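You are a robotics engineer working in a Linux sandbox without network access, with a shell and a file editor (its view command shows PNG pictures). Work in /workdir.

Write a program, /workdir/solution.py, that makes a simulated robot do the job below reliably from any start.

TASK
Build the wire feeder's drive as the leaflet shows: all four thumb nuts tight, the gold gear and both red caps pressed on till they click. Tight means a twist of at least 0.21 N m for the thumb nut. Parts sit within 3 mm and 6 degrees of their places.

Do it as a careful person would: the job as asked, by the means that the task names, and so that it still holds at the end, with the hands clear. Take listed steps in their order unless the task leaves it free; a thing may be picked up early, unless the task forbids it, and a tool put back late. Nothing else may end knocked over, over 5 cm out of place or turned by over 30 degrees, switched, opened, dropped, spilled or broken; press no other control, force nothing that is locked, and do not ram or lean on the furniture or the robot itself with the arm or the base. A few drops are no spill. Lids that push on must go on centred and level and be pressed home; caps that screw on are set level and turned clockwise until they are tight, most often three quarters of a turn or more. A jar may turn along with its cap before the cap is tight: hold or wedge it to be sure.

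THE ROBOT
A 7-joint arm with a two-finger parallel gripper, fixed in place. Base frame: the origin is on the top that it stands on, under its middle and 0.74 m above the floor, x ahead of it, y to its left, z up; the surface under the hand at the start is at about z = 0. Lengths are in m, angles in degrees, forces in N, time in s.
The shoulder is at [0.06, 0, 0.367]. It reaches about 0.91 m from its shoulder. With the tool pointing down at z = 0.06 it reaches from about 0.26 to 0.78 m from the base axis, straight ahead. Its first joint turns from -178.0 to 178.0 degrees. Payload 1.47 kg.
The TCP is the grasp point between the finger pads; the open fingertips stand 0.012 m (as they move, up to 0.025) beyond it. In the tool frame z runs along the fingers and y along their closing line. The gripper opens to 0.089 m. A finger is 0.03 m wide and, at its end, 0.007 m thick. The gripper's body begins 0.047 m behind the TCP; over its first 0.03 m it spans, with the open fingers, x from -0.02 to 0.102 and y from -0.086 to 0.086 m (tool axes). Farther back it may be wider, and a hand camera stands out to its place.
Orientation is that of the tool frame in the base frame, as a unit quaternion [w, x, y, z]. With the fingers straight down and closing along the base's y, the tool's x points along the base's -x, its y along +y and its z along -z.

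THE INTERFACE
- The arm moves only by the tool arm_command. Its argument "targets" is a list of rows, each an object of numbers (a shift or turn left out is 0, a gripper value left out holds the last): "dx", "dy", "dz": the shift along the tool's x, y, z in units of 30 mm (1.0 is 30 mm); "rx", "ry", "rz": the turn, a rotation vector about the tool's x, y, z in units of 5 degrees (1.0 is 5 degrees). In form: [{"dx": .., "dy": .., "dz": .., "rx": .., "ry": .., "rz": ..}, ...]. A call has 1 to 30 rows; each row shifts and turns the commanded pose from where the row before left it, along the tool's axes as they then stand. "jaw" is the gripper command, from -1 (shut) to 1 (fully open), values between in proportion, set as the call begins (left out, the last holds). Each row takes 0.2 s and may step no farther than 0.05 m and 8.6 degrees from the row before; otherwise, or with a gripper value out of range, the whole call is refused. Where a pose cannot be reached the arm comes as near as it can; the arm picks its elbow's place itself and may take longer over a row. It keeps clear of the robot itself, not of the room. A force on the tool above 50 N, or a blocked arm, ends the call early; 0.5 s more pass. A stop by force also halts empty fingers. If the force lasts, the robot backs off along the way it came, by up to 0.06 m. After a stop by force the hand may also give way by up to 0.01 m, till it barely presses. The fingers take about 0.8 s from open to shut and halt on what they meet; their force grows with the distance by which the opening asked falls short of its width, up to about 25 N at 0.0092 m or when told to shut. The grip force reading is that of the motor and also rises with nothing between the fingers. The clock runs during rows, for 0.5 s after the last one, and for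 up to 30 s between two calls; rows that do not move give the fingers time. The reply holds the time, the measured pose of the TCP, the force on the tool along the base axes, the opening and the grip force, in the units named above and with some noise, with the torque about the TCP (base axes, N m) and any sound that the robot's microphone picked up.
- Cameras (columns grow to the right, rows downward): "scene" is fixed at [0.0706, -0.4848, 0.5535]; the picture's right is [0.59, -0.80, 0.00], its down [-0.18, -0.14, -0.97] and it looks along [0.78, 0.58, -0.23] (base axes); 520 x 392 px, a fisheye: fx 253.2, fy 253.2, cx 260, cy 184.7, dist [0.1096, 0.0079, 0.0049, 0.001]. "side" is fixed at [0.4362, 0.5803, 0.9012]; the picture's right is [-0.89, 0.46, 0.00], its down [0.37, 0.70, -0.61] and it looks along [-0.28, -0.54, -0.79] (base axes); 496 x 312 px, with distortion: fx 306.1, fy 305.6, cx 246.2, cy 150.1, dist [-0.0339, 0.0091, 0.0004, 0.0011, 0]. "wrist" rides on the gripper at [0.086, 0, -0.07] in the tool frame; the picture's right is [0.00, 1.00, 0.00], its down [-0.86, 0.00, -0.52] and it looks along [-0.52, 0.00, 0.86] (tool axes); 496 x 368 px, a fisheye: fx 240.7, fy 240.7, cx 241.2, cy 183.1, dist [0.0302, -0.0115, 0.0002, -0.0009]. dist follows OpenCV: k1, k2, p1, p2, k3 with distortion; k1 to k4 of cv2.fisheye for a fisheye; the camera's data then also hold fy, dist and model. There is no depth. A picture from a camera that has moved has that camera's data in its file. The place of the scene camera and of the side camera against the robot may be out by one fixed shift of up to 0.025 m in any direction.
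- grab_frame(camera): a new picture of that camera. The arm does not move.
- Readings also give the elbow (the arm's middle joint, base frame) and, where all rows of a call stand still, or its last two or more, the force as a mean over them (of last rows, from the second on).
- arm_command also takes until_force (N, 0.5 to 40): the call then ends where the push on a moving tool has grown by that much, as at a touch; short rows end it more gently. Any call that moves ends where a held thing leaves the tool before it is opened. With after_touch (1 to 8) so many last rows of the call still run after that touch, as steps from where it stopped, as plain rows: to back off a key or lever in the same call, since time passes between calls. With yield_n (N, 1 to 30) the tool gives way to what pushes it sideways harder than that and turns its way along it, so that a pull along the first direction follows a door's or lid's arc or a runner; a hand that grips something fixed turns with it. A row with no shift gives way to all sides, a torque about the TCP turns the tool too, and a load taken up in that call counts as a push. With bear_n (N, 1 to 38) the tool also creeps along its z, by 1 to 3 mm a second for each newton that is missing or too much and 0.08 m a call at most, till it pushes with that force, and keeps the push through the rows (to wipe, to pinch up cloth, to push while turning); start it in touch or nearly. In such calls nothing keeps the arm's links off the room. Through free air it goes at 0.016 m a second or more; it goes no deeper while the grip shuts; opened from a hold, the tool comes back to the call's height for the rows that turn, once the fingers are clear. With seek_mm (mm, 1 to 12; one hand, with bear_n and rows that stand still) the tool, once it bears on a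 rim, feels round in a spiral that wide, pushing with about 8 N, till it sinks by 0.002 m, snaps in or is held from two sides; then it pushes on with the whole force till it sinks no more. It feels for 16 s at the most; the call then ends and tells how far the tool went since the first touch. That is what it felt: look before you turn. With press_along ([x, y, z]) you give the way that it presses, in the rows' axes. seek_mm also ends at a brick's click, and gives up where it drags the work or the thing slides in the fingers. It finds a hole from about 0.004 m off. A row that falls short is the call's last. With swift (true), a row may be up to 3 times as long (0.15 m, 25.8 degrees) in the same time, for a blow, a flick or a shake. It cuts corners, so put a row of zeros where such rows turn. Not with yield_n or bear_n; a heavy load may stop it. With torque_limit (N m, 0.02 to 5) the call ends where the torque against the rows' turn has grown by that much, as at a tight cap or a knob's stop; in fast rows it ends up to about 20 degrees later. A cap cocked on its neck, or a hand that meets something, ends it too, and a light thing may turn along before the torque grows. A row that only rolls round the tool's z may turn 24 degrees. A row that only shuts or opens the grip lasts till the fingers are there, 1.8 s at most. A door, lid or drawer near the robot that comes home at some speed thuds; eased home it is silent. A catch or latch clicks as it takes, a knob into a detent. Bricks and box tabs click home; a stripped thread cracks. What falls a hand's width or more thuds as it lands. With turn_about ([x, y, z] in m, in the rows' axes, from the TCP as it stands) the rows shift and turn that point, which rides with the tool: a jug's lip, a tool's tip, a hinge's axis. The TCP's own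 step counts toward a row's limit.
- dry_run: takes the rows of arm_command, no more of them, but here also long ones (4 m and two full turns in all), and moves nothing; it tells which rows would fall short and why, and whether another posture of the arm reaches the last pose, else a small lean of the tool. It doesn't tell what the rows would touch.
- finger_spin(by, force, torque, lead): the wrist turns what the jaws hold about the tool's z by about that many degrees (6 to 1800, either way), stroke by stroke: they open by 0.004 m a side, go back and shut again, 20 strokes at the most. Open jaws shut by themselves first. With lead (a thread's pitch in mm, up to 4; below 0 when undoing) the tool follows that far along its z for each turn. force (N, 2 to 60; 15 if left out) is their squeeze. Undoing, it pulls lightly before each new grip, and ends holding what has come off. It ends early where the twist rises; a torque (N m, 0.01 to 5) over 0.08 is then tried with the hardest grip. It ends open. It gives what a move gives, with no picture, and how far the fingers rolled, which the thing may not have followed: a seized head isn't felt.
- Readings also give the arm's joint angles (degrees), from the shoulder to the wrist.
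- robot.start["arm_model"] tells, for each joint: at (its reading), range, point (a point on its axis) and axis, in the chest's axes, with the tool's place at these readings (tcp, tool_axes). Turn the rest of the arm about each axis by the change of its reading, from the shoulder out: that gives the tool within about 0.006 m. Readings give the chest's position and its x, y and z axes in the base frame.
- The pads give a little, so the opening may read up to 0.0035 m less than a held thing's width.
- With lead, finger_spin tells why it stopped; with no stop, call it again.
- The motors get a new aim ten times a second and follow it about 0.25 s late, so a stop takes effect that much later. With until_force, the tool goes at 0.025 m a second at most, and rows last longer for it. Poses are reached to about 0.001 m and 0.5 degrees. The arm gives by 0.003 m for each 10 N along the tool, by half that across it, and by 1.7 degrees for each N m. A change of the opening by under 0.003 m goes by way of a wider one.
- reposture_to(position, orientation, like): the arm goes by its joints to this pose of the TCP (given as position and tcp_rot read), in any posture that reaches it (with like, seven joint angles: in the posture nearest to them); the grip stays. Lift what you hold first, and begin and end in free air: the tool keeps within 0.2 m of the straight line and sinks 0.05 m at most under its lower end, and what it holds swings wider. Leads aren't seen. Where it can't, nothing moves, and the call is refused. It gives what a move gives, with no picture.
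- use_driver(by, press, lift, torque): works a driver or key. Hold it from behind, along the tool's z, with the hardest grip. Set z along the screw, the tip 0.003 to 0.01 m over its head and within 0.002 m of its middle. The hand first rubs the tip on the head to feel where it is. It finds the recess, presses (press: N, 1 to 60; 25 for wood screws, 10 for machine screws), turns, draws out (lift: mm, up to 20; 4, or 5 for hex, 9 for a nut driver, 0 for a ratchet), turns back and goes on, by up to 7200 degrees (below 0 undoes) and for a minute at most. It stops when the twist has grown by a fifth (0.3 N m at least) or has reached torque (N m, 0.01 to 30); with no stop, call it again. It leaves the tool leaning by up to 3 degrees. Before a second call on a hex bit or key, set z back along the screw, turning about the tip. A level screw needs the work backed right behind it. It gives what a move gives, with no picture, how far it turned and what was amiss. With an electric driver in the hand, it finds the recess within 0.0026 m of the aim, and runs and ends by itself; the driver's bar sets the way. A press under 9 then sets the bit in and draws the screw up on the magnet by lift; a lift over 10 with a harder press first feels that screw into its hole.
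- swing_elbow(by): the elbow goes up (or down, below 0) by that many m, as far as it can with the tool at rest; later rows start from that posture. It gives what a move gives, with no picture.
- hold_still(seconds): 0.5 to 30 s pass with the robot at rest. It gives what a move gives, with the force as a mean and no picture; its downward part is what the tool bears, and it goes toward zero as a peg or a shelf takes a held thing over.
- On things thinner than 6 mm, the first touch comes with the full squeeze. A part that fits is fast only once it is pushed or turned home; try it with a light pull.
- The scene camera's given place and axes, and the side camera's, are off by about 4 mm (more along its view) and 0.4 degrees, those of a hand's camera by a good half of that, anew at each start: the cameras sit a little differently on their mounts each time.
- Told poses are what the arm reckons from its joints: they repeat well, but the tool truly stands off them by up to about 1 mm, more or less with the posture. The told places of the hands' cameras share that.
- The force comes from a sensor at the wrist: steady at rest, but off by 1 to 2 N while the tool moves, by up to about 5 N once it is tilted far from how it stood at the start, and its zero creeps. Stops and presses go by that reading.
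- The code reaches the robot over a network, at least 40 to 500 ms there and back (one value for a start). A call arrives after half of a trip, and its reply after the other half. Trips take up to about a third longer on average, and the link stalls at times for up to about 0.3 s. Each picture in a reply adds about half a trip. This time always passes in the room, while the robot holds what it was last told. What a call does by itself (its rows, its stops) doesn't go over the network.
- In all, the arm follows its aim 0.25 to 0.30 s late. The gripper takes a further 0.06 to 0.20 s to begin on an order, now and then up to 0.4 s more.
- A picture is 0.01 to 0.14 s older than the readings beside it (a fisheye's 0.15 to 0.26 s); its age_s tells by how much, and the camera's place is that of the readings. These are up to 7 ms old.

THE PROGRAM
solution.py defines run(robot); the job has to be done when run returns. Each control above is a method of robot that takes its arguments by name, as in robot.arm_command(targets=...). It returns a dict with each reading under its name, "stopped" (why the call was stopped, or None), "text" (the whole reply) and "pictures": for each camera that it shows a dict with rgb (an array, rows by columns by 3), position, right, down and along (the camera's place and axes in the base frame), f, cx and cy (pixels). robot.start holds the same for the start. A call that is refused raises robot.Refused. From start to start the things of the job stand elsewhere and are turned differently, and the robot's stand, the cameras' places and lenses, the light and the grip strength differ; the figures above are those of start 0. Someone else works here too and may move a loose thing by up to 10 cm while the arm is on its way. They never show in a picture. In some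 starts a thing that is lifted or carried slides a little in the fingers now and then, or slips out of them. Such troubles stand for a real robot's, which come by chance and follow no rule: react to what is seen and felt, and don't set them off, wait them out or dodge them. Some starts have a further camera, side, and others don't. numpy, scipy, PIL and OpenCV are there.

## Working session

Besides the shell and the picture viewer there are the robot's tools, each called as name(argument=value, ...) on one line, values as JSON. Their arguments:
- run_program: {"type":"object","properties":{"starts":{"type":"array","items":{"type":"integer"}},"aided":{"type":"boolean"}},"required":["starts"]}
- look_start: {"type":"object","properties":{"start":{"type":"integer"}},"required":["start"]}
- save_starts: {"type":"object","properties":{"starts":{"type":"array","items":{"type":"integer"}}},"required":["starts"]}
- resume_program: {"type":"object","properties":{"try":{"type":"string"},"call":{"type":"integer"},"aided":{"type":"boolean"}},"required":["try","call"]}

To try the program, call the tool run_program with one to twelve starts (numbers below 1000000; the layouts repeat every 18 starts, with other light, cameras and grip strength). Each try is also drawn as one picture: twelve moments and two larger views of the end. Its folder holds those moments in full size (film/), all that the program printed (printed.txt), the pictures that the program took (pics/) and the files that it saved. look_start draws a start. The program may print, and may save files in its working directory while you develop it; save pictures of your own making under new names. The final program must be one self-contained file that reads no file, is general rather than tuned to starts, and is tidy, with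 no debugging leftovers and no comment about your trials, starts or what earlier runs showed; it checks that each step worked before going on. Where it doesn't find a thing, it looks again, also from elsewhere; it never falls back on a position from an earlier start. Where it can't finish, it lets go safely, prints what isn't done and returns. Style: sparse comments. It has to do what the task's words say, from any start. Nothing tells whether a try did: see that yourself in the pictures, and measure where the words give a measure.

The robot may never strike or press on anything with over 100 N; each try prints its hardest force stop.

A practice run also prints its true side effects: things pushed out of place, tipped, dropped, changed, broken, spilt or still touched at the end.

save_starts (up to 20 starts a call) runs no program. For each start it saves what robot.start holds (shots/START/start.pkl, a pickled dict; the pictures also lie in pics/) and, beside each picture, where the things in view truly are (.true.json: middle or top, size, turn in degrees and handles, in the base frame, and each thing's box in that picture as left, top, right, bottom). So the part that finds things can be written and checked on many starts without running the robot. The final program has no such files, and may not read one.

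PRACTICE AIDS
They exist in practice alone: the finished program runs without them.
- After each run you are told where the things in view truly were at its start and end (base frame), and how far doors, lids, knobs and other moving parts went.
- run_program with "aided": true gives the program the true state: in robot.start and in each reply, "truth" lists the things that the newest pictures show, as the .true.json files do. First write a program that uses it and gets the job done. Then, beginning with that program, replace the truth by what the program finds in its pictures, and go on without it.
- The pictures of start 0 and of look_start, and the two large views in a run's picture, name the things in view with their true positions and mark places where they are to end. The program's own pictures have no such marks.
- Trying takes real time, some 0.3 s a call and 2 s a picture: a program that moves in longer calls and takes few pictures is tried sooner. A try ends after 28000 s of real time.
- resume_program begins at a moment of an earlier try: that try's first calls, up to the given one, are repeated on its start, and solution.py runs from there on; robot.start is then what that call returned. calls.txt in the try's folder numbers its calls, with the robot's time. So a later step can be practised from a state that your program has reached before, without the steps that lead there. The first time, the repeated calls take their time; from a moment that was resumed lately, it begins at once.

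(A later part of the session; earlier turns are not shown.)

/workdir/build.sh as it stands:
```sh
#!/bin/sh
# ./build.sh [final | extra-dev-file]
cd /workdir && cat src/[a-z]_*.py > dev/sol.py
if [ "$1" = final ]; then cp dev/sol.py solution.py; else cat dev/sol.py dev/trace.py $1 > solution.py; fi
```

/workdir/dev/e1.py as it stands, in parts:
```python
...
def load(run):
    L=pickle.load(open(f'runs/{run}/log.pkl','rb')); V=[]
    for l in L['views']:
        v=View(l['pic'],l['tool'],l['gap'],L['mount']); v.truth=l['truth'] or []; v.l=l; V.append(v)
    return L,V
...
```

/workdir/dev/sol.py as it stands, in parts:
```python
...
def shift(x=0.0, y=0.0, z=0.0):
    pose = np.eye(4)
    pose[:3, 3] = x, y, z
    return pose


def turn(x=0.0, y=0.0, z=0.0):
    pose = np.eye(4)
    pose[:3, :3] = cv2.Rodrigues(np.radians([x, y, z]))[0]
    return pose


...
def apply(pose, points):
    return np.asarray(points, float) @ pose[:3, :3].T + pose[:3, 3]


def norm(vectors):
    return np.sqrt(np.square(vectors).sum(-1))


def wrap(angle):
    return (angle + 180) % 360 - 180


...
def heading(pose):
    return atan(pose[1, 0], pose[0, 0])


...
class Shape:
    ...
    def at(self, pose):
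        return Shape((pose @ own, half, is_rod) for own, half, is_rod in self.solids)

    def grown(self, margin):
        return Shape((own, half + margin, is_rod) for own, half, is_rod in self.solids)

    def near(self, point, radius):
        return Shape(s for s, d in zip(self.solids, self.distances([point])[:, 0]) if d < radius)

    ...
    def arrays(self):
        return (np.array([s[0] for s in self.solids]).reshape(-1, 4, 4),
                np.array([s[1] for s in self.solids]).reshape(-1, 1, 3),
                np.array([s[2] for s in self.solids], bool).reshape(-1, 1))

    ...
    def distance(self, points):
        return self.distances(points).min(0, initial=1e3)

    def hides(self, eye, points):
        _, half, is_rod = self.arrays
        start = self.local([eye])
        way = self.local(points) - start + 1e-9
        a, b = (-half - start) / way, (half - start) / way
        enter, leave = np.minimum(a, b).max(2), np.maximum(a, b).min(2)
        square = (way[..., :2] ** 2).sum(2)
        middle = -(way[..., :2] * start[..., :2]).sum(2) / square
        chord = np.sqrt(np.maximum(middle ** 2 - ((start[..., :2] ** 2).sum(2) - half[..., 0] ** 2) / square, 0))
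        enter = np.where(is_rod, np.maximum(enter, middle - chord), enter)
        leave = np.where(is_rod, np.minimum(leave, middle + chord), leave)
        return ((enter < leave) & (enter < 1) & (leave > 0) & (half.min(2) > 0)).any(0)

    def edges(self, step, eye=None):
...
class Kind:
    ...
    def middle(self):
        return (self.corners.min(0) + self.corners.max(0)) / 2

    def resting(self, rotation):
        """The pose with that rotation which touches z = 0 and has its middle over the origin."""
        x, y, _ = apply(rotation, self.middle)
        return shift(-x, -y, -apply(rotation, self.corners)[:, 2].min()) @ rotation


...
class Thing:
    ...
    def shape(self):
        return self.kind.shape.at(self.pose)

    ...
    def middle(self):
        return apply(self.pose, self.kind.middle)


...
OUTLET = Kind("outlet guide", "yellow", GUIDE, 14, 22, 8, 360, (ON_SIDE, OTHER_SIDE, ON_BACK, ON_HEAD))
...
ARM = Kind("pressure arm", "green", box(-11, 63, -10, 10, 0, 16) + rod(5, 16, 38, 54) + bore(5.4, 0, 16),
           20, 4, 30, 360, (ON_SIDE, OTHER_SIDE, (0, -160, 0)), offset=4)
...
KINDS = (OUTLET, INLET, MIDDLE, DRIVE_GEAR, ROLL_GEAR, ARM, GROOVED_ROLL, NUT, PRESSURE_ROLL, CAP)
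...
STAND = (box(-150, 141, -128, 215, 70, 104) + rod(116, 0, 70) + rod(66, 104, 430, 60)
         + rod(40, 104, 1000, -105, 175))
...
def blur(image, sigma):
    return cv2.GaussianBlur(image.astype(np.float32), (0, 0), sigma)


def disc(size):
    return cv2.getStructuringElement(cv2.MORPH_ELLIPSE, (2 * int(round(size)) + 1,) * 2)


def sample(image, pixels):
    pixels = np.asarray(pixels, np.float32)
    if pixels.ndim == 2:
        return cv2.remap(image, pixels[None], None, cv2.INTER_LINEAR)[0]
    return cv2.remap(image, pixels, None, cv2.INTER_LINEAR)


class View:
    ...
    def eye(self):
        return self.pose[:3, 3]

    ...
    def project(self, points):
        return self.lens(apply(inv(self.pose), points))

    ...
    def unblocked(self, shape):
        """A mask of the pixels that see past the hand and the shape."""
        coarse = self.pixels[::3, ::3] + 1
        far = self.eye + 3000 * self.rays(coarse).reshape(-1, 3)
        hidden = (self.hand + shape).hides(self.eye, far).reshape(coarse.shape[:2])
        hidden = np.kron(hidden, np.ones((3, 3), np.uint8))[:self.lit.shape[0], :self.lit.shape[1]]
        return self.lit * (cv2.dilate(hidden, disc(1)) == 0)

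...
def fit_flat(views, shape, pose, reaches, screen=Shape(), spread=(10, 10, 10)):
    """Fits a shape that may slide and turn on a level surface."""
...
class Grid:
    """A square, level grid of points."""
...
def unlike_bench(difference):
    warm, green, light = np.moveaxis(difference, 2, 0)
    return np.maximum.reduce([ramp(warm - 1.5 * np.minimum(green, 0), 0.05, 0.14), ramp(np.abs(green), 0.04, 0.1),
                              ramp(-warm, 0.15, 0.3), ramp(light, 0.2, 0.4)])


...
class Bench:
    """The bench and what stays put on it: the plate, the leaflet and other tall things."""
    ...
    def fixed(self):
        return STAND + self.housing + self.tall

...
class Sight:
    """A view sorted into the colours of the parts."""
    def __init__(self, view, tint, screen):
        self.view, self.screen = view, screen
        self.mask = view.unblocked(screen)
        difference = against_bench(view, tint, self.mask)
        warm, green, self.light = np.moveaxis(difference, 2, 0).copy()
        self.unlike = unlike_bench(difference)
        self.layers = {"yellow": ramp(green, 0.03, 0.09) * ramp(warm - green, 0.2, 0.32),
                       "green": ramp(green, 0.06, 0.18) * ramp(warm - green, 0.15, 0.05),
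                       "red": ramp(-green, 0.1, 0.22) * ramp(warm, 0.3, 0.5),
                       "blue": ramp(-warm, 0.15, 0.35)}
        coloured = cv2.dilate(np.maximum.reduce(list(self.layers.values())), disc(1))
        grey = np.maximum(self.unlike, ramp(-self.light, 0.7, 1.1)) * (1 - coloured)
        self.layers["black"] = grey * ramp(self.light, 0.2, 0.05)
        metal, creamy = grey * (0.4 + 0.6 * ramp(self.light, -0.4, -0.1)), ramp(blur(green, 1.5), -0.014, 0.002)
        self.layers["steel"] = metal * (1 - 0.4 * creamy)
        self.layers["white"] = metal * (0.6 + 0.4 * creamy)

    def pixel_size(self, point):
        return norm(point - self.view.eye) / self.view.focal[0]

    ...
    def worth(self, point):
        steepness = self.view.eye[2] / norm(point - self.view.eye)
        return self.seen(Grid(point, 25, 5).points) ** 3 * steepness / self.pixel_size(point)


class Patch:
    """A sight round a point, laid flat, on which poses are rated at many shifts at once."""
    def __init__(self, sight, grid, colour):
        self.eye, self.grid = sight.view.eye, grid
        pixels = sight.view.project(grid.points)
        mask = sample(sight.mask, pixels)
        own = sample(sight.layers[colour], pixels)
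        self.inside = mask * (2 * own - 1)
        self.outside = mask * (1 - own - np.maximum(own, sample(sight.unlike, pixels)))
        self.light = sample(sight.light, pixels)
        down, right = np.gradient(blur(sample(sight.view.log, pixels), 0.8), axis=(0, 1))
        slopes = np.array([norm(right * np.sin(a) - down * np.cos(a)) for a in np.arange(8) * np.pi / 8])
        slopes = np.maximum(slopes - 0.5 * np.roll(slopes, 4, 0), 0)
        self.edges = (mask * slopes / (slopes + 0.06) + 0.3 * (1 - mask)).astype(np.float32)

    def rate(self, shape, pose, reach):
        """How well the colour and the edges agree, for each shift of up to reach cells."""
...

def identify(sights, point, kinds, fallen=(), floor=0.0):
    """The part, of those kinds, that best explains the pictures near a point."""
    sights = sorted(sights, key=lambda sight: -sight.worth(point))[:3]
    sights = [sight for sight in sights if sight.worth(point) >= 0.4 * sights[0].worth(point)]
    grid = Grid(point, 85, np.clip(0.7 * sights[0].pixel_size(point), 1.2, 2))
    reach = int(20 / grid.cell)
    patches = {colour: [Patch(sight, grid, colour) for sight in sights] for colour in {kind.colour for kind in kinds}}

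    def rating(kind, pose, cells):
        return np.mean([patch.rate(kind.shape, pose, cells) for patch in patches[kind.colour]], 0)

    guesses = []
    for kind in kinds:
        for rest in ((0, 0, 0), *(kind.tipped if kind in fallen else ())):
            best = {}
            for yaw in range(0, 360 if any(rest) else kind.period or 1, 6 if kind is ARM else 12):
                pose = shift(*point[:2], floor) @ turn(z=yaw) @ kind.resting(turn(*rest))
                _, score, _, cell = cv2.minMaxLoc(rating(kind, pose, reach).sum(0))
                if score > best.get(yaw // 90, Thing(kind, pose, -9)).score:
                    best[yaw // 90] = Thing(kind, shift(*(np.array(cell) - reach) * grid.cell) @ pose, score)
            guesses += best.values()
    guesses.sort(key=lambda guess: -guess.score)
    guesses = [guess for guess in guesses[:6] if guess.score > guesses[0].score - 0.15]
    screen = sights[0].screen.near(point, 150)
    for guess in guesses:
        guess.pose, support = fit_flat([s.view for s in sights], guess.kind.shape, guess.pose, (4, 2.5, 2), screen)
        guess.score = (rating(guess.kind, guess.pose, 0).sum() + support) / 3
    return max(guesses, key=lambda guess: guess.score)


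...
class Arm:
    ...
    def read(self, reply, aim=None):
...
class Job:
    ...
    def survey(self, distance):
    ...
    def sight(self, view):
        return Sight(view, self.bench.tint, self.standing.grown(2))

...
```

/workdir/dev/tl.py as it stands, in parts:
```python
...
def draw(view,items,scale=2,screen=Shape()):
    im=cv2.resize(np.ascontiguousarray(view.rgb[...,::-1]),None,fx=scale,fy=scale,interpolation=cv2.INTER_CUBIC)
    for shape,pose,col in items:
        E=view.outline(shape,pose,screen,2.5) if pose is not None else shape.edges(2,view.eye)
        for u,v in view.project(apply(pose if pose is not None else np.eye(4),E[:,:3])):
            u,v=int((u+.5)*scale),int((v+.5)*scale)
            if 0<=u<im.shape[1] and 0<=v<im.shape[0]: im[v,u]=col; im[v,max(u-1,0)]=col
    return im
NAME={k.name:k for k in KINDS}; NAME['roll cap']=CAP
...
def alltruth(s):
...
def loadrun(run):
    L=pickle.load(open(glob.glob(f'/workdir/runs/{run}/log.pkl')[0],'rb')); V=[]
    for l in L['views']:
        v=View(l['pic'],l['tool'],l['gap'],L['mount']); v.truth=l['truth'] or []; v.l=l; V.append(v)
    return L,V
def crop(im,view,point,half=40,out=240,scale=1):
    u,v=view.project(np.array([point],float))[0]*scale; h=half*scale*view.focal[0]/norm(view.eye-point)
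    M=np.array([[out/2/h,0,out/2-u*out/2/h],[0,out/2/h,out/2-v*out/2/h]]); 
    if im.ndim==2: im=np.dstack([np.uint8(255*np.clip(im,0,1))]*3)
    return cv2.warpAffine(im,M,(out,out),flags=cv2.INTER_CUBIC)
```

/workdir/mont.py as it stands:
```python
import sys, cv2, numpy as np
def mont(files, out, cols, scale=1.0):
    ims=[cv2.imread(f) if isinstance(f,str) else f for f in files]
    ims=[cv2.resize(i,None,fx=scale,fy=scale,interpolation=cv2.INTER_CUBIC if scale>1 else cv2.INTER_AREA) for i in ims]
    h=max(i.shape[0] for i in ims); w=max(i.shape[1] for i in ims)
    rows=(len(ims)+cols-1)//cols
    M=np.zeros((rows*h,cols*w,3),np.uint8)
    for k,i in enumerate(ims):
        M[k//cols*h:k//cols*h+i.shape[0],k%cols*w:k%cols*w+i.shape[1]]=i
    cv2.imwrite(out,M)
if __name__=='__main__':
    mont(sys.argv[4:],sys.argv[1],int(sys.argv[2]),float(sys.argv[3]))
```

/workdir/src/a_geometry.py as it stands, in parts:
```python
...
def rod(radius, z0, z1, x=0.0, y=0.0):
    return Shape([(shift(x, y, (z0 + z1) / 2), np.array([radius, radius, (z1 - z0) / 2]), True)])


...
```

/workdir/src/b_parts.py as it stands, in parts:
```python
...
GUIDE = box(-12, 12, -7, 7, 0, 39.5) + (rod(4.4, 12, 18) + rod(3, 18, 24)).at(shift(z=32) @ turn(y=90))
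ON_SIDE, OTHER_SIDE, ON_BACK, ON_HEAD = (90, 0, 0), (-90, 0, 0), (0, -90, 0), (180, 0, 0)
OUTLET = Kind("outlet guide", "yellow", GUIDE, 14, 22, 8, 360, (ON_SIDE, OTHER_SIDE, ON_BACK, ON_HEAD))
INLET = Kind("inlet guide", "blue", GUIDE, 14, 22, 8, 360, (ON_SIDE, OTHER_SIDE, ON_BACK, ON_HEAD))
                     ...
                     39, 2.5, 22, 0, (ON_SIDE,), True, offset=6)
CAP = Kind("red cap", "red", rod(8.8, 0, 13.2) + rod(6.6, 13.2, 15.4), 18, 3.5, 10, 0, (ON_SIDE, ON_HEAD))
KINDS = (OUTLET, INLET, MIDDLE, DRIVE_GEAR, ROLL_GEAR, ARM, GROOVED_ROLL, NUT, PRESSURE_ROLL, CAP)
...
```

View /tmp/a.png

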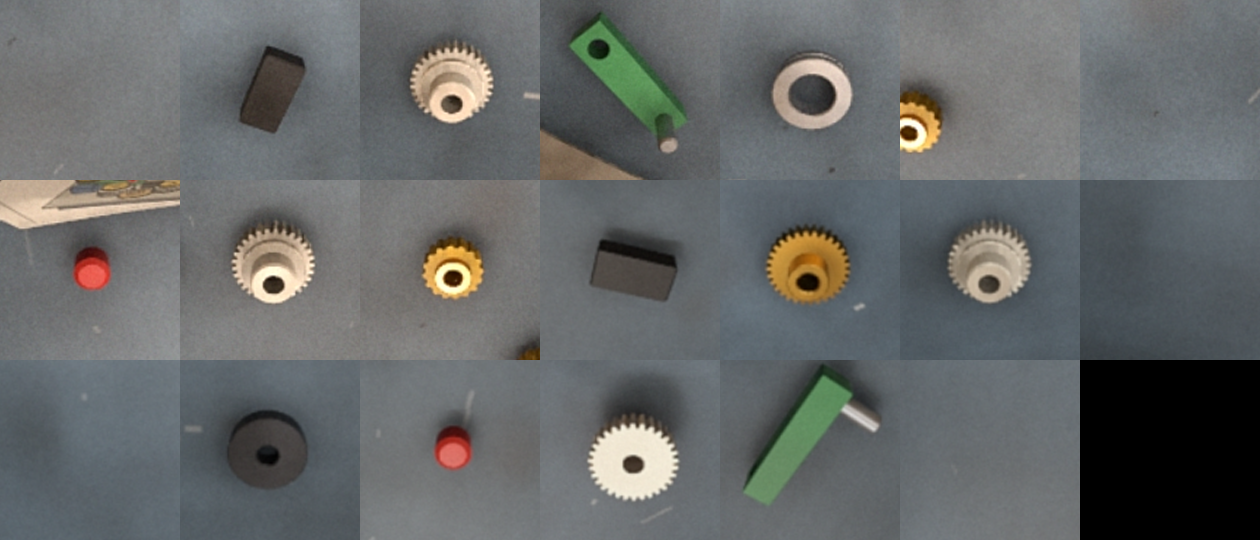

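```bash
cd /workdir && cp -r src dev/src_v1 && python3 - <<'E'
p='src/a_geometry.py'; s=open(p).read()
s=s.replace('''    def hides(self, eye, points):
        _, half, is_rod = self.arrays
''','''    def depths(self, eye, points):
        """For each solid, the share of the way from the eye to each point at which it is met, or 9."""
        _, half, is_rod = self.arrays
''')
s=s.replace('''        return ((enter < leave) & (enter < 1) & (leave > 0) & (half.min(2) > 0)).any(0)
''','''        return np.where((enter <= leave) & (leave > 0) & ((chord > 0) | ~is_rod), enter, 9)

    @cached_property
    def is_bore(self):
        return self.arrays[1][:, 0, 2] <= 0

    def hides(self, eye, points):
        return (self.depths(eye, points)[~self.is_bore] < 1).any(0)

    def paint(self, eye, points):
        """Layers from which its looks can be mixed: the silhouette, each solid, the bore and the normals."""
        depths = self.depths(eye, points)
        bores, solids = depths[self.is_bore], depths[~self.is_bore]
        depth = solids.min(0)
        spots = eye + (points - eye) * depth[:, None]
        normals = [(self.distance(spots + d) - self.distance(spots - d)) / 0.2 for d in 0.1 * np.eye(3)]
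        whole = (depth < 9) & ((bores < 9).sum(0) < 2)
        body = whole & (bores > depth + 1e-4).all(0)
        return np.array([whole, whole & ~body, *body * np.vstack([solids[1:] == depth, normals])], np.float32)
''')
open(p,'w').write(s)

p='src/f_find.py'; s=open(p).read()
s=s.replace('''        self.unlike = unlike_bench(difference)
''','''        self.unlike = unlike_bench(difference)
        self.contrast = np.exp(self.light)[..., None] * np.dstack([2 * warm, 4 * green, 1 - np.exp(-self.light)])
''')
s=s.replace('''        self.light = sample(sight.light, pixels)
''','''        self.mask, self.light, self.contrast = mask, sample(sight.light, pixels), sample(sight.contrast, pixels)
        self.softness = np.hypot(1.1 * sight.pixel_size(grid.points[grid.count, grid.count]) / grid.cell, 0.5)
''')
s=s.replace('''

def identify(''','''
    def explain(self, shape, pose):
        """The share of the contrast in and round its silhouette that the shape accounts for."""
        cells = self.grid.cells(apply(pose, np.vstack(shape.corners)), self.eye)[:, ::-1]
        window = tuple(slice(max(0, int(low) - 6), max(9, int(high) + 8)) for low, high in zip(cells.min(0), cells.max(0)))
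        points = self.grid.points[window]
        layers = shape.at(pose).paint(self.eye, points.reshape(-1, 3)).reshape(-1, *points.shape[:2])
        used = cv2.dilate(layers[0], disc(6 / self.grid.cell)) * self.mask[window] > 0.99
        if used.sum() < 40:
            return 0.0
        shadow = blur(layers[0], 4 / self.grid.cell) * (1 - layers[0])
        mix = np.array([blur(layer, self.softness)[used] for layer in (*layers, shadow)]).T
        seen = blur(self.contrast[window], 0.5)[used]
        rest = seen - mix @ np.linalg.solve(mix.T @ mix + 0.5 * np.eye(len(mix.T)), mix.T @ seen)
        return 1 - np.sqrt(np.square(rest).sum() / np.square(seen - seen.mean(0)).sum())


def identify(''')
open(p,'w').write(s)
E
./build.sh; cat > dev/v1.py <<'E'
# collects candidate features for every true part in recorded views
from tl import *
import sol
from multiprocessing import Pool
FAM={'red':['red'],'green':['green'],'blue':['blue'],'yellow':['yellow'],'black':['black','steel','white']}; FAM['steel']=FAM['white']=FAM['black']
def cands(sights,point,kinds):
    sights = sorted(sights, key=lambda sight: -sight.worth(point))[:3]
    sights = [sight for sight in sights if sight.worth(point) >= 0.4 * sights[0].worth(point)]
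    grid = Grid(point, 85, np.clip(0.7 * sights[0].pixel_size(point), 1.2, 2)); reach = int(20 / grid.cell)
    patches = {colour: [Patch(sight, grid, colour) for sight in sights] for colour in {kind.colour for kind in kinds}}
    rating=lambda kind,pose,cells: np.mean([patch.rate(kind.shape, pose, cells) for patch in patches[kind.colour]], 0)
    out=[]
    for kind in kinds:
        for rest in ((0,0,0),*kind.tipped):
            best={}
            for yaw in range(0, 360 if 0<norm(np.array(rest))<180 else kind.period or 1, 6 if kind is ARM else 12):
                pose = shift(*point[:2], 0) @ turn(z=yaw) @ kind.resting(turn(*rest))
                _, score, _, cell = cv2.minMaxLoc(rating(kind, pose, reach).sum(0))
                if score > best.get(yaw // 90, Thing(kind, pose, -9)).score: best[yaw // 90] = Thing(kind, shift(*(np.array(cell) - reach) * grid.cell) @ pose, score)
            for g in best.values():
                e0=np.mean([p.explain(kind.shape,g.pose) for p in patches[kind.colour]])
                pose,sup=fit_flat([s.view for s in sights],kind.shape,g.pose,(4,2.5,2),sights[0].screen.near(point,150))
                c,e=rating(kind,pose,0)[:,0,0]; ex=np.mean([p.explain(kind.shape,pose) for p in patches[kind.colour]])
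                out.append((kind.name,norm(np.array(rest)),pose,[g.score,e0,c,e,sup,ex]))
    return out
def job(a):
    cv2.setNumThreads(1); R=[]; rng=np.random.default_rng(0)
    if isinstance(a,int):
        V=survey(a); b=pickle.load(open('dev/bench.pkl','rb'))[a][0]; S=[Sight(v,b.tint,b.fixed.grown(2)) for v in V]
        for t in alltruth(a)[a%2::2]:
            R.append((a,-1,t.kind.name,0,t.middle,heading(t.pose),cands(S,np.r_[t.middle[:2]+rng.normal(0,3,2),14],[k for k in KINDS if k.colour in FAM[t.kind.colour]])))
    else:
        L,V=loadrun(a); b=Bench(V[:9]); b.plate=L['plate']
        for i,v in enumerate(V[12:],12):
            if v.l['load']: continue
            s=Sight(v,b.tint,b.fixed.grown(2))
            for t in v.truth:
                k=NAME[t['name']]; c=1000*np.array(t['centre'])
                if t['foot_top_z'][0]>0.002 or s.seen(Grid(c,20,5).points)<0.9 or s.pixel_size(c)>1.6: continue
                if not t['tilt'] and s.pixel_size(c)>0.9 and rng.random()>0.25: continue
                R.append((a,i,k.name,t['tilt'],c,t['yaw']+180*(k is OUTLET),cands([s],np.r_[c[:2]+rng.normal(0,3,2),14],[x for x in KINDS if x.colour in FAM[k.colour]])))
    return R
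if __name__=='__main__':
    with Pool(2) as p: R=sum(p.map(job,['017_start20','017_start31','016_start2','016_start6']+list(range(18)),1),[])
    pickle.dump(R,open('/tmp/cands.pkl','wb')); print(len(R))
E
time OPENBLAS_NUM_THREADS=1 timeout 560 python3 dev/v1.py
```

```text
301
real	2m25.145s
user	4m35.021s
sys	0m4.699s
```

```bash
cd /workdir && cat > dev/v2.py <<'E'
from tl import *
R=pickle.load(open('/tmp/cands.pkl','rb'))
def good(r,c):
    k=NAME[c[0]]
    if c[0]!=r[2] or norm(Thing(k,c[2]).middle[:2]-r[4][:2])>7: return False
    t=min(r[3],180-r[3]) if k.reversible else r[3]
    if abs(t-c[1])>15: return False
    return bool(c[1]) or not k.period or abs(wrap((heading(c[2])-r[5])*360/k.period))<30
def ev(w,pen=0,show=False):
    M=[]
    for r in R:
        s=np.array([np.dot(c[3],w)-pen*(c[1]>0) for c in r[6]]); g=np.array([good(r,c) for c in r[6]])
        m=s[g].max(initial=-1)-s[~g].max(initial=-1); M.append(m)
        if show and m<0.02: b=r[6][np.where(g,-9,s).argmax()]; a=r[6][np.where(g,s,-9).argmax()]; print(r[:4],'%.2f'%m,np.array(a[3]),b[:2],np.array(b[3]))
    M=np.array(M); sv=np.array([r[1]<0 for r in R]); tp=np.array([r[3]>0 for r in R])
    print(w,pen,'fail survey %d/%d close %d/%d tipped %d/%d'%((M[sv]<0).sum(),sv.sum(),(M[~sv&~tp]<0).sum(),(~sv&~tp).sum(),(M[tp]<0).sum(),tp.sum()),'margin 5%%: %.2f med %.2f'%(np.percentile(M,5),np.median(M)))
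if __name__=='__main__':
    ev([0,0,1/3,1/3,1/3,0]); ev([0,0,0,0,0,1]); ev([0,1,0,0,0,0]); ev([0,0,.3,0,0,.7]); ev([0,0,.25,0,.15,.6]);ev([0,.3,.25,0,.15,.3]); ev([0,0,.25,0,.15,.6],0.03,True)
    for k in KINDS:
        X=[max((c for c in r[6] if good(r,c)),key=lambda c:c[3][5],default=None) for r in R if r[2]==k.name]; X=np.array([x[3] for x in X if x]); print(k.name,np.median(X,0),np.percentile(X,5,0))
E
OPENBLAS_NUM_THREADS=1 python3 dev/v2.py | sed 's/np.float64//g'
```

```text
[0, 0, 0.3333333333333333, 0.3333333333333333, 0.3333333333333333, 0] 0 fail survey 38/144 close 43/119 tipped 2/38 margin 5%: -0.12 med 0.09
[0, 0, 0, 0, 0, 1] 0 fail survey 28/144 close 16/119 tipped 3/38 margin 5%: -0.06 med 0.11
[0, 1, 0, 0, 0, 0] 0 fail survey 36/144 close 14/119 tipped 4/38 margin 5%: -0.07 med 0.09
[0, 0, 0.3, 0, 0, 0.7] 0 fail survey 24/144 close 16/119 tipped 1/38 margin 5%: -0.04 med 0.11
[0, 0, 0.25, 0, 0.15, 0.6] 0 fail survey 27/144 close 21/119 tipped 1/38 margin 5%: -0.05 med 0.11
[0, 0.3, 0.25, 0, 0.15, 0.3] 0 fail survey 29/144 close 20/119 tipped 1/38 margin 5%: -0.05 med 0.11
('017_start20', 15, 'red cap', 0) 0.02 [1.64 0.83 0.89 0.8  0.86 0.87] ('red cap', (180.0)) [1.72 0.85 0.9  0.84 0.99 0.84]
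('017_start20', 31, 'red cap', 0) 0.01 [1.7  0.85 0.88 0.81 0.91 0.85] ('red cap', (180.0)) [1.72 0.83 0.88 0.83 0.99 0.86]
('017_start31', 12, 'inlet guide', 0) 0.01 [1.57 0.64 0.94 0.68 0.67 0.67] ('inlet guide', (180.0)) [1.61 0.63 0.96 0.76 0.86 0.65]
('017_start31', 25, 'roll gear', 0) -1.47 [0.43 0.05 0.1  0.34 0.47 0.04] ('roll gear', (90.0)) [1.06 0.43 0.67 0.4  0.53 0.43]
('017_start31', 25, 'red cap', 0) -0.05 [1.4  0.75 0.66 0.73 0.72 0.75] ('red cap', (180.0)) [1.5  0.78 0.71 0.81 0.96 0.81]
('017_start31', 26, 'red cap', 0) 0.01 [1.47 0.9  0.74 0.73 0.69 0.92] ('red cap', (180.0)) [1.54 0.91 0.74 0.78 0.88 0.91]
('017_start31', 27, 'red cap', 0) 0.02 [1.68 0.82 0.88 0.81 0.92 0.83] ('red cap', (180.0)) [1.7  0.8  0.88 0.82 0.98 0.83]
('016_start2', 12, 'outlet guide', 0) 0.00 [1.51 0.65 0.85 0.66 0.51 0.64] ('outlet guide', (0.0)) [1.45 0.61 0.8  0.62 0.64 0.62]
('016_start2', 14, 'red cap', 0) -0.01 [1.54 0.81 0.82 0.73 0.77 0.82] ('red cap', (180.0)) [1.64 0.79 0.83 0.81 0.91 0.84]
('016_start2', 18, 'red cap', 0) -0.01 [1.29 0.64 0.59 0.65 0.7  0.65] ('red cap', (180.0)) [1.36 0.67 0.6  0.75 0.91 0.67]
('016_start2', 23, 'red cap', 0) -0.03 [1.52 0.79 0.8  0.7  0.7  0.79] ('red cap', (180.0)) [1.62 0.81 0.83 0.82 0.9  0.83]
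('016_start2', 24, 'red cap', 0) 0.01 [1.62 0.78 0.84 0.78 0.83 0.81] ('red cap', (180.0)) [1.66 0.83 0.84 0.81 0.89 0.82]
('016_start2', 25, 'red cap', 0) 0.00 [1.31 0.79 0.62 0.68 0.81 0.83] ('red cap', (180.0)) [1.38 0.82 0.69 0.72 0.87 0.84]
('016_start2', 28, 'red cap', 0) 0.02 [1.36 0.63 0.77 0.64 0.62 0.67] ('red cap', (90.0)) [1.42 0.68 0.75 0.68 0.71 0.68]
('016_start2', 32, 'roll gear', 118) -1.27 [0.69 0.04 0.25 0.45 0.34 0.04] ('roll gear', (119.0)) [1.   0.24 0.42 0.57 0.39 0.23]
('016_start2', 34, 'red cap', 0) 0.01 [1.42 0.65 0.76 0.65 0.72 0.66] ('red cap', (90.0)) [1.47 0.68 0.77 0.7  0.67 0.69]
('016_start6', 25, 'red cap', 0) 0.00 [1.63 0.79 0.89 0.8  0.9  0.85] ('red cap', (180.0)) [1.73 0.81 0.9  0.84 0.97 0.87]
('016_start6', 26, 'red cap', 0) -0.05 [1.57 0.8  0.85 0.74 0.71 0.8 ] ('red cap', (180.0)) [1.71 0.86 0.87 0.85 0.98 0.86]
('016_start6', 45, 'red cap', 0) -0.01 [1.37 0.72 0.69 0.68 0.81 0.73] ('red cap', (180.0)) [1.47 0.74 0.7  0.77 0.96 0.76]
('016_start6', 51, 'red cap', 0) 0.01 [1.69 0.81 0.89 0.79 0.88 0.82] ('red cap', (180.0)) [1.71 0.75 0.91 0.83 0.98 0.82]
('016_start6', 53, 'red cap', 0) 0.01 [1.69 0.82 0.88 0.82 0.88 0.87] ('red cap', (180.0)) [1.74 0.81 0.9  0.84 0.96 0.87]
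(0, -1, 'red cap', 0) -0.03 [0.99 0.56 0.45 0.53 0.49 0.57] ('red cap', (90.0)) [0.97 0.65 0.46 0.49 0.58 0.65]
(1, -1, 'roll gear', 0) 0.02 [1.03 0.65 0.47 0.55 0.53 0.77] ('roll gear', (180.0)) [1.34 0.68 0.6  0.73 0.83 0.66]
(1, -1, 'drive gear', 0) -0.00 [1.14 0.79 0.46 0.67 0.71 0.86] ('drive gear', (180.0)) [1.28 0.78 0.55 0.76 0.88 0.83]
(2, -1, 'inlet guide', 0) 0.02 [1.1  0.6  0.69 0.34 0.46 0.56] ('inlet guide', (0.0)) [1.06 0.58 0.7  0.35 0.36 0.55]
(2, -1, 'outlet guide', 0) -1.71 [1.1  0.72 0.52 0.54 0.59 0.54] ('outlet guide', (180.0)) [1.13 0.85 0.57 0.53 0.7  0.82]
(2, -1, 'red cap', 0) -0.02 [0.95 0.62 0.4  0.54 0.59 0.62] ('red cap', (90.0)) [0.94 0.67 0.42 0.49 0.59 0.71]
(5, -1, 'red cap', 0) -0.01 [1.21 0.74 0.56 0.65 0.83 0.76] ('red cap', (90.0)) [1.16 0.77 0.58 0.6  0.83 0.81]
(6, -1, 'red cap', 0) -0.05 [1.12 0.61 0.52 0.59 0.64 0.61] ('red cap', (90.0)) [1.06 0.71 0.53 0.52 0.67 0.73]
(7, -1, 'roll gear', 0) -0.05 [0.97 0.5  0.38 0.54 0.52 0.51] ('roll gear', (119.0)) [1.09 0.57 0.46 0.58 0.6  0.58]
(7, -1, 'roll gear', 0) -0.08 [0.77 0.45 0.25 0.47 0.49 0.51] ('roll gear', (180.0)) [0.96 0.62 0.33 0.62 0.65 0.62]
(7, -1, 'pressure arm', 0) 0.01 [1.01 0.55 0.51 0.46 0.61 0.55] ('pressure arm', (0.0)) [1.09 0.53 0.57 0.49 0.56 0.52]
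(7, -1, 'drive gear', 0) -0.06 [1.08 0.68 0.38 0.68 0.64 0.77] ('drive gear', (180.0)) [1.23 0.81 0.48 0.76 0.9  0.81]
(7, -1, 'red cap', 0) -0.02 [1.08 0.55 0.38 0.62 0.67 0.67] ('red cap', (90.0)) [1.02 0.7  0.47 0.56 0.77 0.7 ]
(8, -1, 'outlet guide', 0) -0.25 [0.98 0.68 0.34 0.41 0.49 0.52] ('outlet guide', (180.0)) [0.99 0.81 0.52 0.46 0.61 0.87]
(8, -1, 'red cap', 0) -0.04 [1.1  0.71 0.44 0.65 0.8  0.68] ('red cap', (180.0)) [1.17 0.75 0.5  0.68 0.88 0.76]
(9, -1, 'red cap', 0) 0.00 [1.15 0.76 0.55 0.6  0.89 0.79] ('red cap', (90.0)) [1.24 0.79 0.58 0.66 0.89 0.82]
(10, -1, 'red cap', 0) -0.05 [1.21 0.75 0.54 0.67 0.79 0.75] ('red cap', (180.0)) [1.29 0.83 0.58 0.71 0.95 0.83]
(11, -1, 'red cap', 0) 0.00 [1.21 0.83 0.57 0.64 0.86 0.85] ('red cap', (180.0)) [1.25 0.88 0.58 0.67 0.88 0.88]
(13, -1, 'roll gear', 0) -0.05 [0.75 0.64 0.29 0.46 0.37 0.74] ('roll gear', (180.0)) [1.02 0.71 0.36 0.68 0.82 0.72]
(13, -1, 'red cap', 0) 0.01 [1.16 0.91 0.57 0.58 0.8  0.89] ('red cap', (90.0)) [1.12 0.87 0.6  0.52 0.92 0.88]
(14, -1, 'red cap', 0) 0.01 [1.27 0.88 0.6  0.67 0.85 0.85] ('red cap', (90.0)) [1.2  0.88 0.62 0.53 0.84 0.89]
(17, -1, 'red cap', 0) -0.00 [0.93 0.62 0.45 0.48 0.49 0.61] ('red cap', (90.0)) [0.89 0.66 0.42 0.44 0.57 0.65]
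[0, 0, 0.25, 0, 0.15, 0.6] 0.03 fail survey 15/144 close 7/119 tipped 1/38 margin 5%: -0.02 med 0.14
outlet guide [1.22 0.71 0.66 0.6  0.63 0.74] [1.07 0.62 0.48 0.49 0.5  0.6 ]
inlet guide [1.41 0.73 0.86 0.53 0.65 0.75] [1.14 0.61 0.73 0.41 0.54 0.65]
middle guide [1.61 0.59 0.92 0.76 0.9  0.69] [1.25 0.48 0.69 0.59 0.74 0.49]
drive gear [1.15 0.69 0.53 0.68 0.67 0.73] [1.04 0.61 0.42 0.56 0.52 0.65]
roll gear [1.17 0.65 0.57 0.59 0.58 0.7 ] [0.78 0.38 0.26 0.49 0.36 0.44]
pressure arm [1.26 0.71 0.69 0.61 0.82 0.74] [0.98 0.52 0.53 0.46 0.63 0.61]
grooved roll [1.52 0.68 0.75 0.75 0.85 0.74] [1.28 0.6  0.61 0.61 0.73 0.6 ]
thumb nut [1.34 0.74 0.55 0.77 0.77 0.79] [1.07 0.63 0.38 0.66 0.61 0.7 ]
pressure roll [1.47 0.62 0.88 0.61 0.88 0.65] [1.26 0.4  0.72 0.49 0.67 0.41]
red cap [1.3  0.79 0.61 0.66 0.8  0.8 ] [0.98 0.6  0.43 0.54 0.57 0.61]
```

```bash
cd /workdir && cat > dev/v3.py <<'E'
from v2 import *
w=[0,0,.25,0,.15,.6]; ims=[]; C={}
sel=eval(sys.argv[1])
for r in R:
    if not any(r[:3]==s for s in sel): continue
    if r[0] not in C: C[r[0]]=survey(r[0]) if r[1]<0 else loadrun(r[0])[1]
    v=C[r[0]][r[1]] if r[1]>=0 else min((v for v in C[r[0]] if sample(v.unblocked(STAND),v.project(r[4][None]))[0]>0.9),key=lambda v:norm(v.eye-r[4]))
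    s=np.array([np.dot(c[3],w) for c in r[6]]); g=np.array([good(r,c) for c in r[6]])
    if s[g].max(initial=-1)-s[~g].max()>0.1 and r[2]=='roll gear': continue
    ims.append(crop(v.rgb[...,::-1],v,r[4],40,200))
    for c in (r[6][np.where(g,s,-9).argmax()],r[6][np.where(g,-9,s).argmax()]):
        ims.append(crop(draw(v,[(NAME[c[0]].shape,c[2],(0,0,255))],4),v,r[4]+0,40,200,4))
while len(ims)%6: ims.append(0*ims[0])
cv2.imwrite('/tmp/a.png',np.vstack([np.hstack(ims[i:i+6]) for i in range(0,len(ims),6)]))
E
OPENBLAS_NUM_THREADS=1 python3 dev/v3.py "[('016_start2',12,'outlet guide'),('017_start20',12,'outlet guide'),('016_start6',12,'outlet guide'),(2,-1,'outlet guide'),(8,-1,'outlet guide'),('017_start31',12,'inlet guide'),('017_start31',25,'roll gear'),('016_start2',32,'roll gear'),('016_start6',26,'red cap'),('016_start2',28,'red cap')]"
```

```text
(no output)
```

View /tmp/a.png

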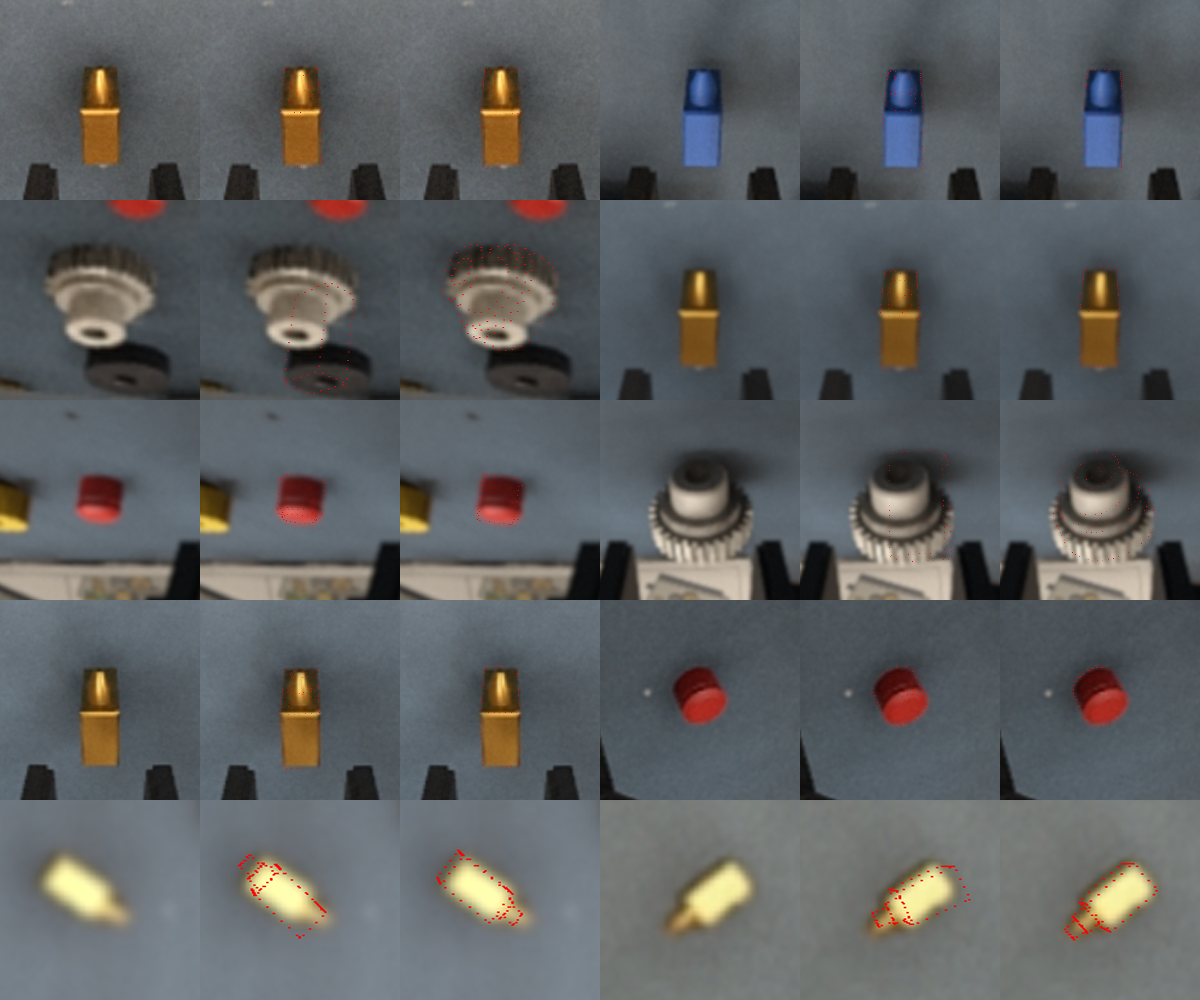

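```bash
cd /workdir && python3 - <<'E'
p='src/a_geometry.py'; s=open(p).read()
s=s.replace("the silhouette, each solid, the bore and the normals.","the silhouette, the bore, the normals, the last solid.")
s=s.replace("*body * np.vstack([solids[1:] == depth, normals])]","*body * np.vstack([normals, solids[-1] == depth])]")
open(p,'w').write(s)
p='src/b_parts.py'; s=open(p).read()
s=s.replace('rod(8.8, 0, 13.2) + rod(6.6, 13.2, 15.4), 18, 3.5, 10, 0, (ON_SIDE, ON_HEAD))','rod(8.8, 0, 13.2) + rod(7.2, 13.2, 15.4) + rod(5, 0, 0),\n           18, 3.5, 10, 0, (ON_SIDE, ON_HEAD))')
s=s.replace('(ON_SIDE, OTHER_SIDE, ON_BACK, ON_HEAD)','(ON_SIDE, OTHER_SIDE, ON_BACK, ON_NOSE)')
s=s.replace('''ON_SIDE, OTHER_SIDE, ON_BACK, ON_HEAD = (90, 0, 0), (-90, 0, 0), (0, -90, 0), (180, 0, 0)''','''ON_SIDE, OTHER_SIDE, ON_BACK, ON_NOSE, ON_HEAD = (90, 0, 0), (-90, 0, 0), (0, -90, 0), (0, 68, 0), (180, 0, 0)''')
open(p,'w').write(s)
p='src/f_find.py'; s=open(p).read()
s=s.replace('''        self.contrast = np.exp(self.light)[..., None] * np.dstack([2 * warm, 4 * green, 1 - np.exp(-self.light)])
''','''        self.contrast = np.exp(self.light / 2)[..., None] * np.dstack([warm, 2 * green, 1 - np.exp(-self.light / 2)])
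''')
s=s.replace("def explain(self, shape, pose):","def explain(self, kind, pose):").replace("that the shape accounts","that the part accounts")
s=s.replace("apply(pose, np.vstack(shape.corners)), self.eye)[:, ::-1]","apply(pose, kind.corners), self.eye)[:, ::-1]")
s=s.replace("layers = shape.at(pose).paint(self.eye, points.reshape(-1, 3)).reshape(-1, *points.shape[:2])","layers = kind.shape.at(pose).paint(self.eye, points.reshape(-1, 3)).reshape(-1, *points.shape[:2])\n        layers[-1] *= kind is ARM")
s=s.replace("for layer in (*layers, shadow)]","for layer in (*layers, shadow, 1 - layers[0])]")
open(p,'w').write(s)
p='dev/v1.py'; s=open(p).read()
s=s.replace("p.explain(kind.shape,","p.explain(kind,").replace("'016_start6']","'016_start6','013_start6']").replace("rng.random()>0.25","rng.random()>0.25 and k.shape is not GUIDE")
open(p,'w').write(s)
E
./build.sh; OPENBLAS_NUM_THREADS=1 timeout 560 python3 dev/v1.py;  sed -i 's/if show and m<0.02/if show and m<(0.06 if "let g" in r[2] else 0.01)/; s/0.03,True/0.05,True/' dev/v2.py; OPENBLAS_NUM_THREADS=1 python3 dev/v2.py | sed 's/np.float64//g'
```

```text
344
[0, 0, 0.3333333333333333, 0.3333333333333333, 0.3333333333333333, 0] 0 fail survey 23/144 close 22/162 tipped 2/38 margin 5%: -0.08 med 0.11
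[0, 0, 0, 0, 0, 1] 0 fail survey 32/144 close 23/162 tipped 1/38 margin 5%: -0.05 med 0.12
[0, 1, 0, 0, 0, 0] 0 fail survey 34/144 close 19/162 tipped 1/38 margin 5%: -0.06 med 0.11
[0, 0, 0.3, 0, 0, 0.7] 0 fail survey 27/144 close 5/162 tipped 1/38 margin 5%: -0.04 med 0.11
[0, 0, 0.25, 0, 0.15, 0.6] 0 fail survey 25/144 close 5/162 tipped 1/38 margin 5%: -0.04 med 0.12
[0, 0.3, 0.25, 0, 0.15, 0.3] 0 fail survey 25/144 close 5/162 tipped 1/38 margin 5%: -0.04 med 0.12
('017_start20', 18, 'outlet guide', 0) 0.04 [1.4  0.65 0.74 0.65 0.62 0.61] ('outlet guide', (0.0)) [1.3  0.54 0.69 0.59 0.61 0.56]
('017_start20', 25, 'outlet guide', 0) -0.00 [1.31 0.63 0.72 0.59 0.65 0.61] ('outlet guide', (0.0)) [1.4  0.58 0.69 0.62 0.79 0.6 ]
('017_start31', 12, 'inlet guide', 0) 0.06 [1.57 0.62 0.94 0.68 0.67 0.66] ('inlet guide', (0.0)) [1.49 0.58 0.87 0.61 0.64 0.61]
('017_start31', 32, 'inlet guide', 0) -0.04 [1.27 0.66 0.56 0.62 0.81 0.61] ('inlet guide', (0.0)) [1.19 0.59 0.62 0.56 1.   0.61]
('017_start31', 33, 'inlet guide', 0) 0.01 [1.61 0.57 0.94 0.71 0.58 0.66] ('inlet guide', (0.0)) [1.55 0.56 0.91 0.71 0.81 0.61]
('016_start2', 12, 'outlet guide', 0) 0.02 [1.51 0.68 0.85 0.66 0.51 0.65] ('outlet guide', (0.0)) [1.45 0.6  0.8  0.62 0.64 0.6 ]
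('016_start2', 29, 'roll gear', 118) -0.00 [1.07 0.36 0.51 0.57 0.3  0.36] ('pressure roll', (0.0)) [1.02 0.27 0.52 0.51 0.35 0.27]
('016_start2', 32, 'roll gear', 118) -1.25 [0.69 0.07 0.25 0.45 0.34 0.05] ('roll gear', (119.0)) [1.   0.25 0.42 0.57 0.39 0.23]
('016_start2', 34, 'red cap', 0) -0.01 [1.43 0.64 0.78 0.66 0.69 0.64] ('red cap', (90.0)) [1.43 0.73 0.77 0.71 0.65 0.75]
(0, -1, 'red cap', 0) -0.01 [0.99 0.56 0.45 0.54 0.51 0.58] ('red cap', (90.0)) [0.96 0.66 0.46 0.49 0.54 0.67]
(1, -1, 'roll gear', 0) -0.01 [1.03 0.61 0.47 0.55 0.53 0.68] ('roll gear', (180.0)) [1.34 0.67 0.6  0.73 0.83 0.66]
(2, -1, 'inlet guide', 0) 0.03 [1.1  0.59 0.69 0.34 0.46 0.56] ('inlet guide', (0.0)) [1.06 0.53 0.7  0.35 0.36 0.53]
(2, -1, 'outlet guide', 0) -1.60 [1.1  0.62 0.52 0.54 0.59 0.5 ] ('outlet guide', (0.0)) [1.13 0.84 0.48 0.47 0.67 0.63]
(2, -1, 'red cap', 0) -0.00 [0.96 0.62 0.4  0.55 0.61 0.63] ('red cap', (90.0)) [0.94 0.68 0.42 0.48 0.59 0.71]
(6, -1, 'red cap', 0) 0.01 [1.12 0.62 0.53 0.6  0.67 0.59] ('red cap', (90.0)) [1.01 0.66 0.48 0.48 0.61 0.69]
(7, -1, 'roll gear', 0) -0.05 [0.97 0.47 0.38 0.54 0.52 0.48] ('roll gear', (180.0)) [1.21 0.55 0.49 0.65 0.66 0.56]
(7, -1, 'roll gear', 0) -0.09 [0.77 0.4  0.25 0.47 0.49 0.46] ('roll gear', (180.0)) [0.96 0.61 0.33 0.62 0.65 0.61]
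(7, -1, 'pressure arm', 0) -0.00 [1.01 0.56 0.51 0.46 0.61 0.55] ('pressure arm', (0.0)) [1.09 0.55 0.57 0.49 0.56 0.54]
(7, -1, 'drive gear', 0) -0.05 [1.08 0.68 0.38 0.68 0.64 0.76] ('drive gear', (180.0)) [1.23 0.83 0.48 0.76 0.9  0.82]
(8, -1, 'outlet guide', 0) -0.06 [0.98 0.62 0.34 0.41 0.49 0.48] ('outlet guide', (90.0)) [0.92 0.5  0.45 0.46 0.61 0.58]
(9, -1, 'roll gear', 0) -0.00 [1.05 0.53 0.46 0.58 0.61 0.66] ('roll gear', (180.0)) [1.27 0.66 0.54 0.73 0.83 0.65]
(9, -1, 'roll gear', 0) -0.02 [0.97 0.55 0.43 0.54 0.63 0.57] ('roll gear', (180.0)) [1.21 0.59 0.5  0.74 0.86 0.59]
(13, -1, 'roll gear', 0) -0.06 [0.75 0.61 0.29 0.46 0.37 0.7 ] ('roll gear', (180.0)) [1.02 0.72 0.36 0.68 0.82 0.74]
(17, -1, 'roll gear', 0) -0.02 [1.06 0.64 0.49 0.57 0.69 0.66] ('roll gear', (180.0)) [1.33 0.69 0.59 0.77 0.86 0.7 ]
[0, 0, 0.25, 0, 0.15, 0.6] 0.05 fail survey 13/144 close 3/162 tipped 2/38 margin 5%: 0.00 med 0.15
outlet guide [1.37 0.69 0.74 0.6  0.63 0.72] [1.12 0.62 0.56 0.53 0.51 0.59]
inlet guide [1.42 0.7  0.88 0.56 0.65 0.72] [1.19 0.57 0.69 0.43 0.56 0.61]
middle guide [1.58 0.66 0.91 0.76 0.9  0.72] [1.24 0.46 0.69 0.59 0.74 0.54]
drive gear [1.29 0.68 0.6  0.69 0.69 0.72] [1.05 0.6  0.43 0.56 0.52 0.63]
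roll gear [1.16 0.6  0.57 0.6  0.58 0.64] [0.78 0.36 0.25 0.5  0.36 0.43]
pressure arm [1.28 0.73 0.7  0.63 0.83 0.75] [0.99 0.53 0.54 0.46 0.63 0.65]
grooved roll [1.52 0.67 0.75 0.75 0.85 0.72] [1.29 0.58 0.59 0.62 0.74 0.6 ]
thumb nut [1.49 0.74 0.62 0.8  0.77 0.74] [1.07 0.62 0.39 0.67 0.61 0.65]
pressure roll [1.5  0.68 0.9  0.65 0.89 0.69] [1.28 0.47 0.75 0.49 0.7  0.47]
red cap [1.35 0.79 0.67 0.68 0.77 0.8 ] [0.99 0.6  0.44 0.55 0.55 0.59]
```

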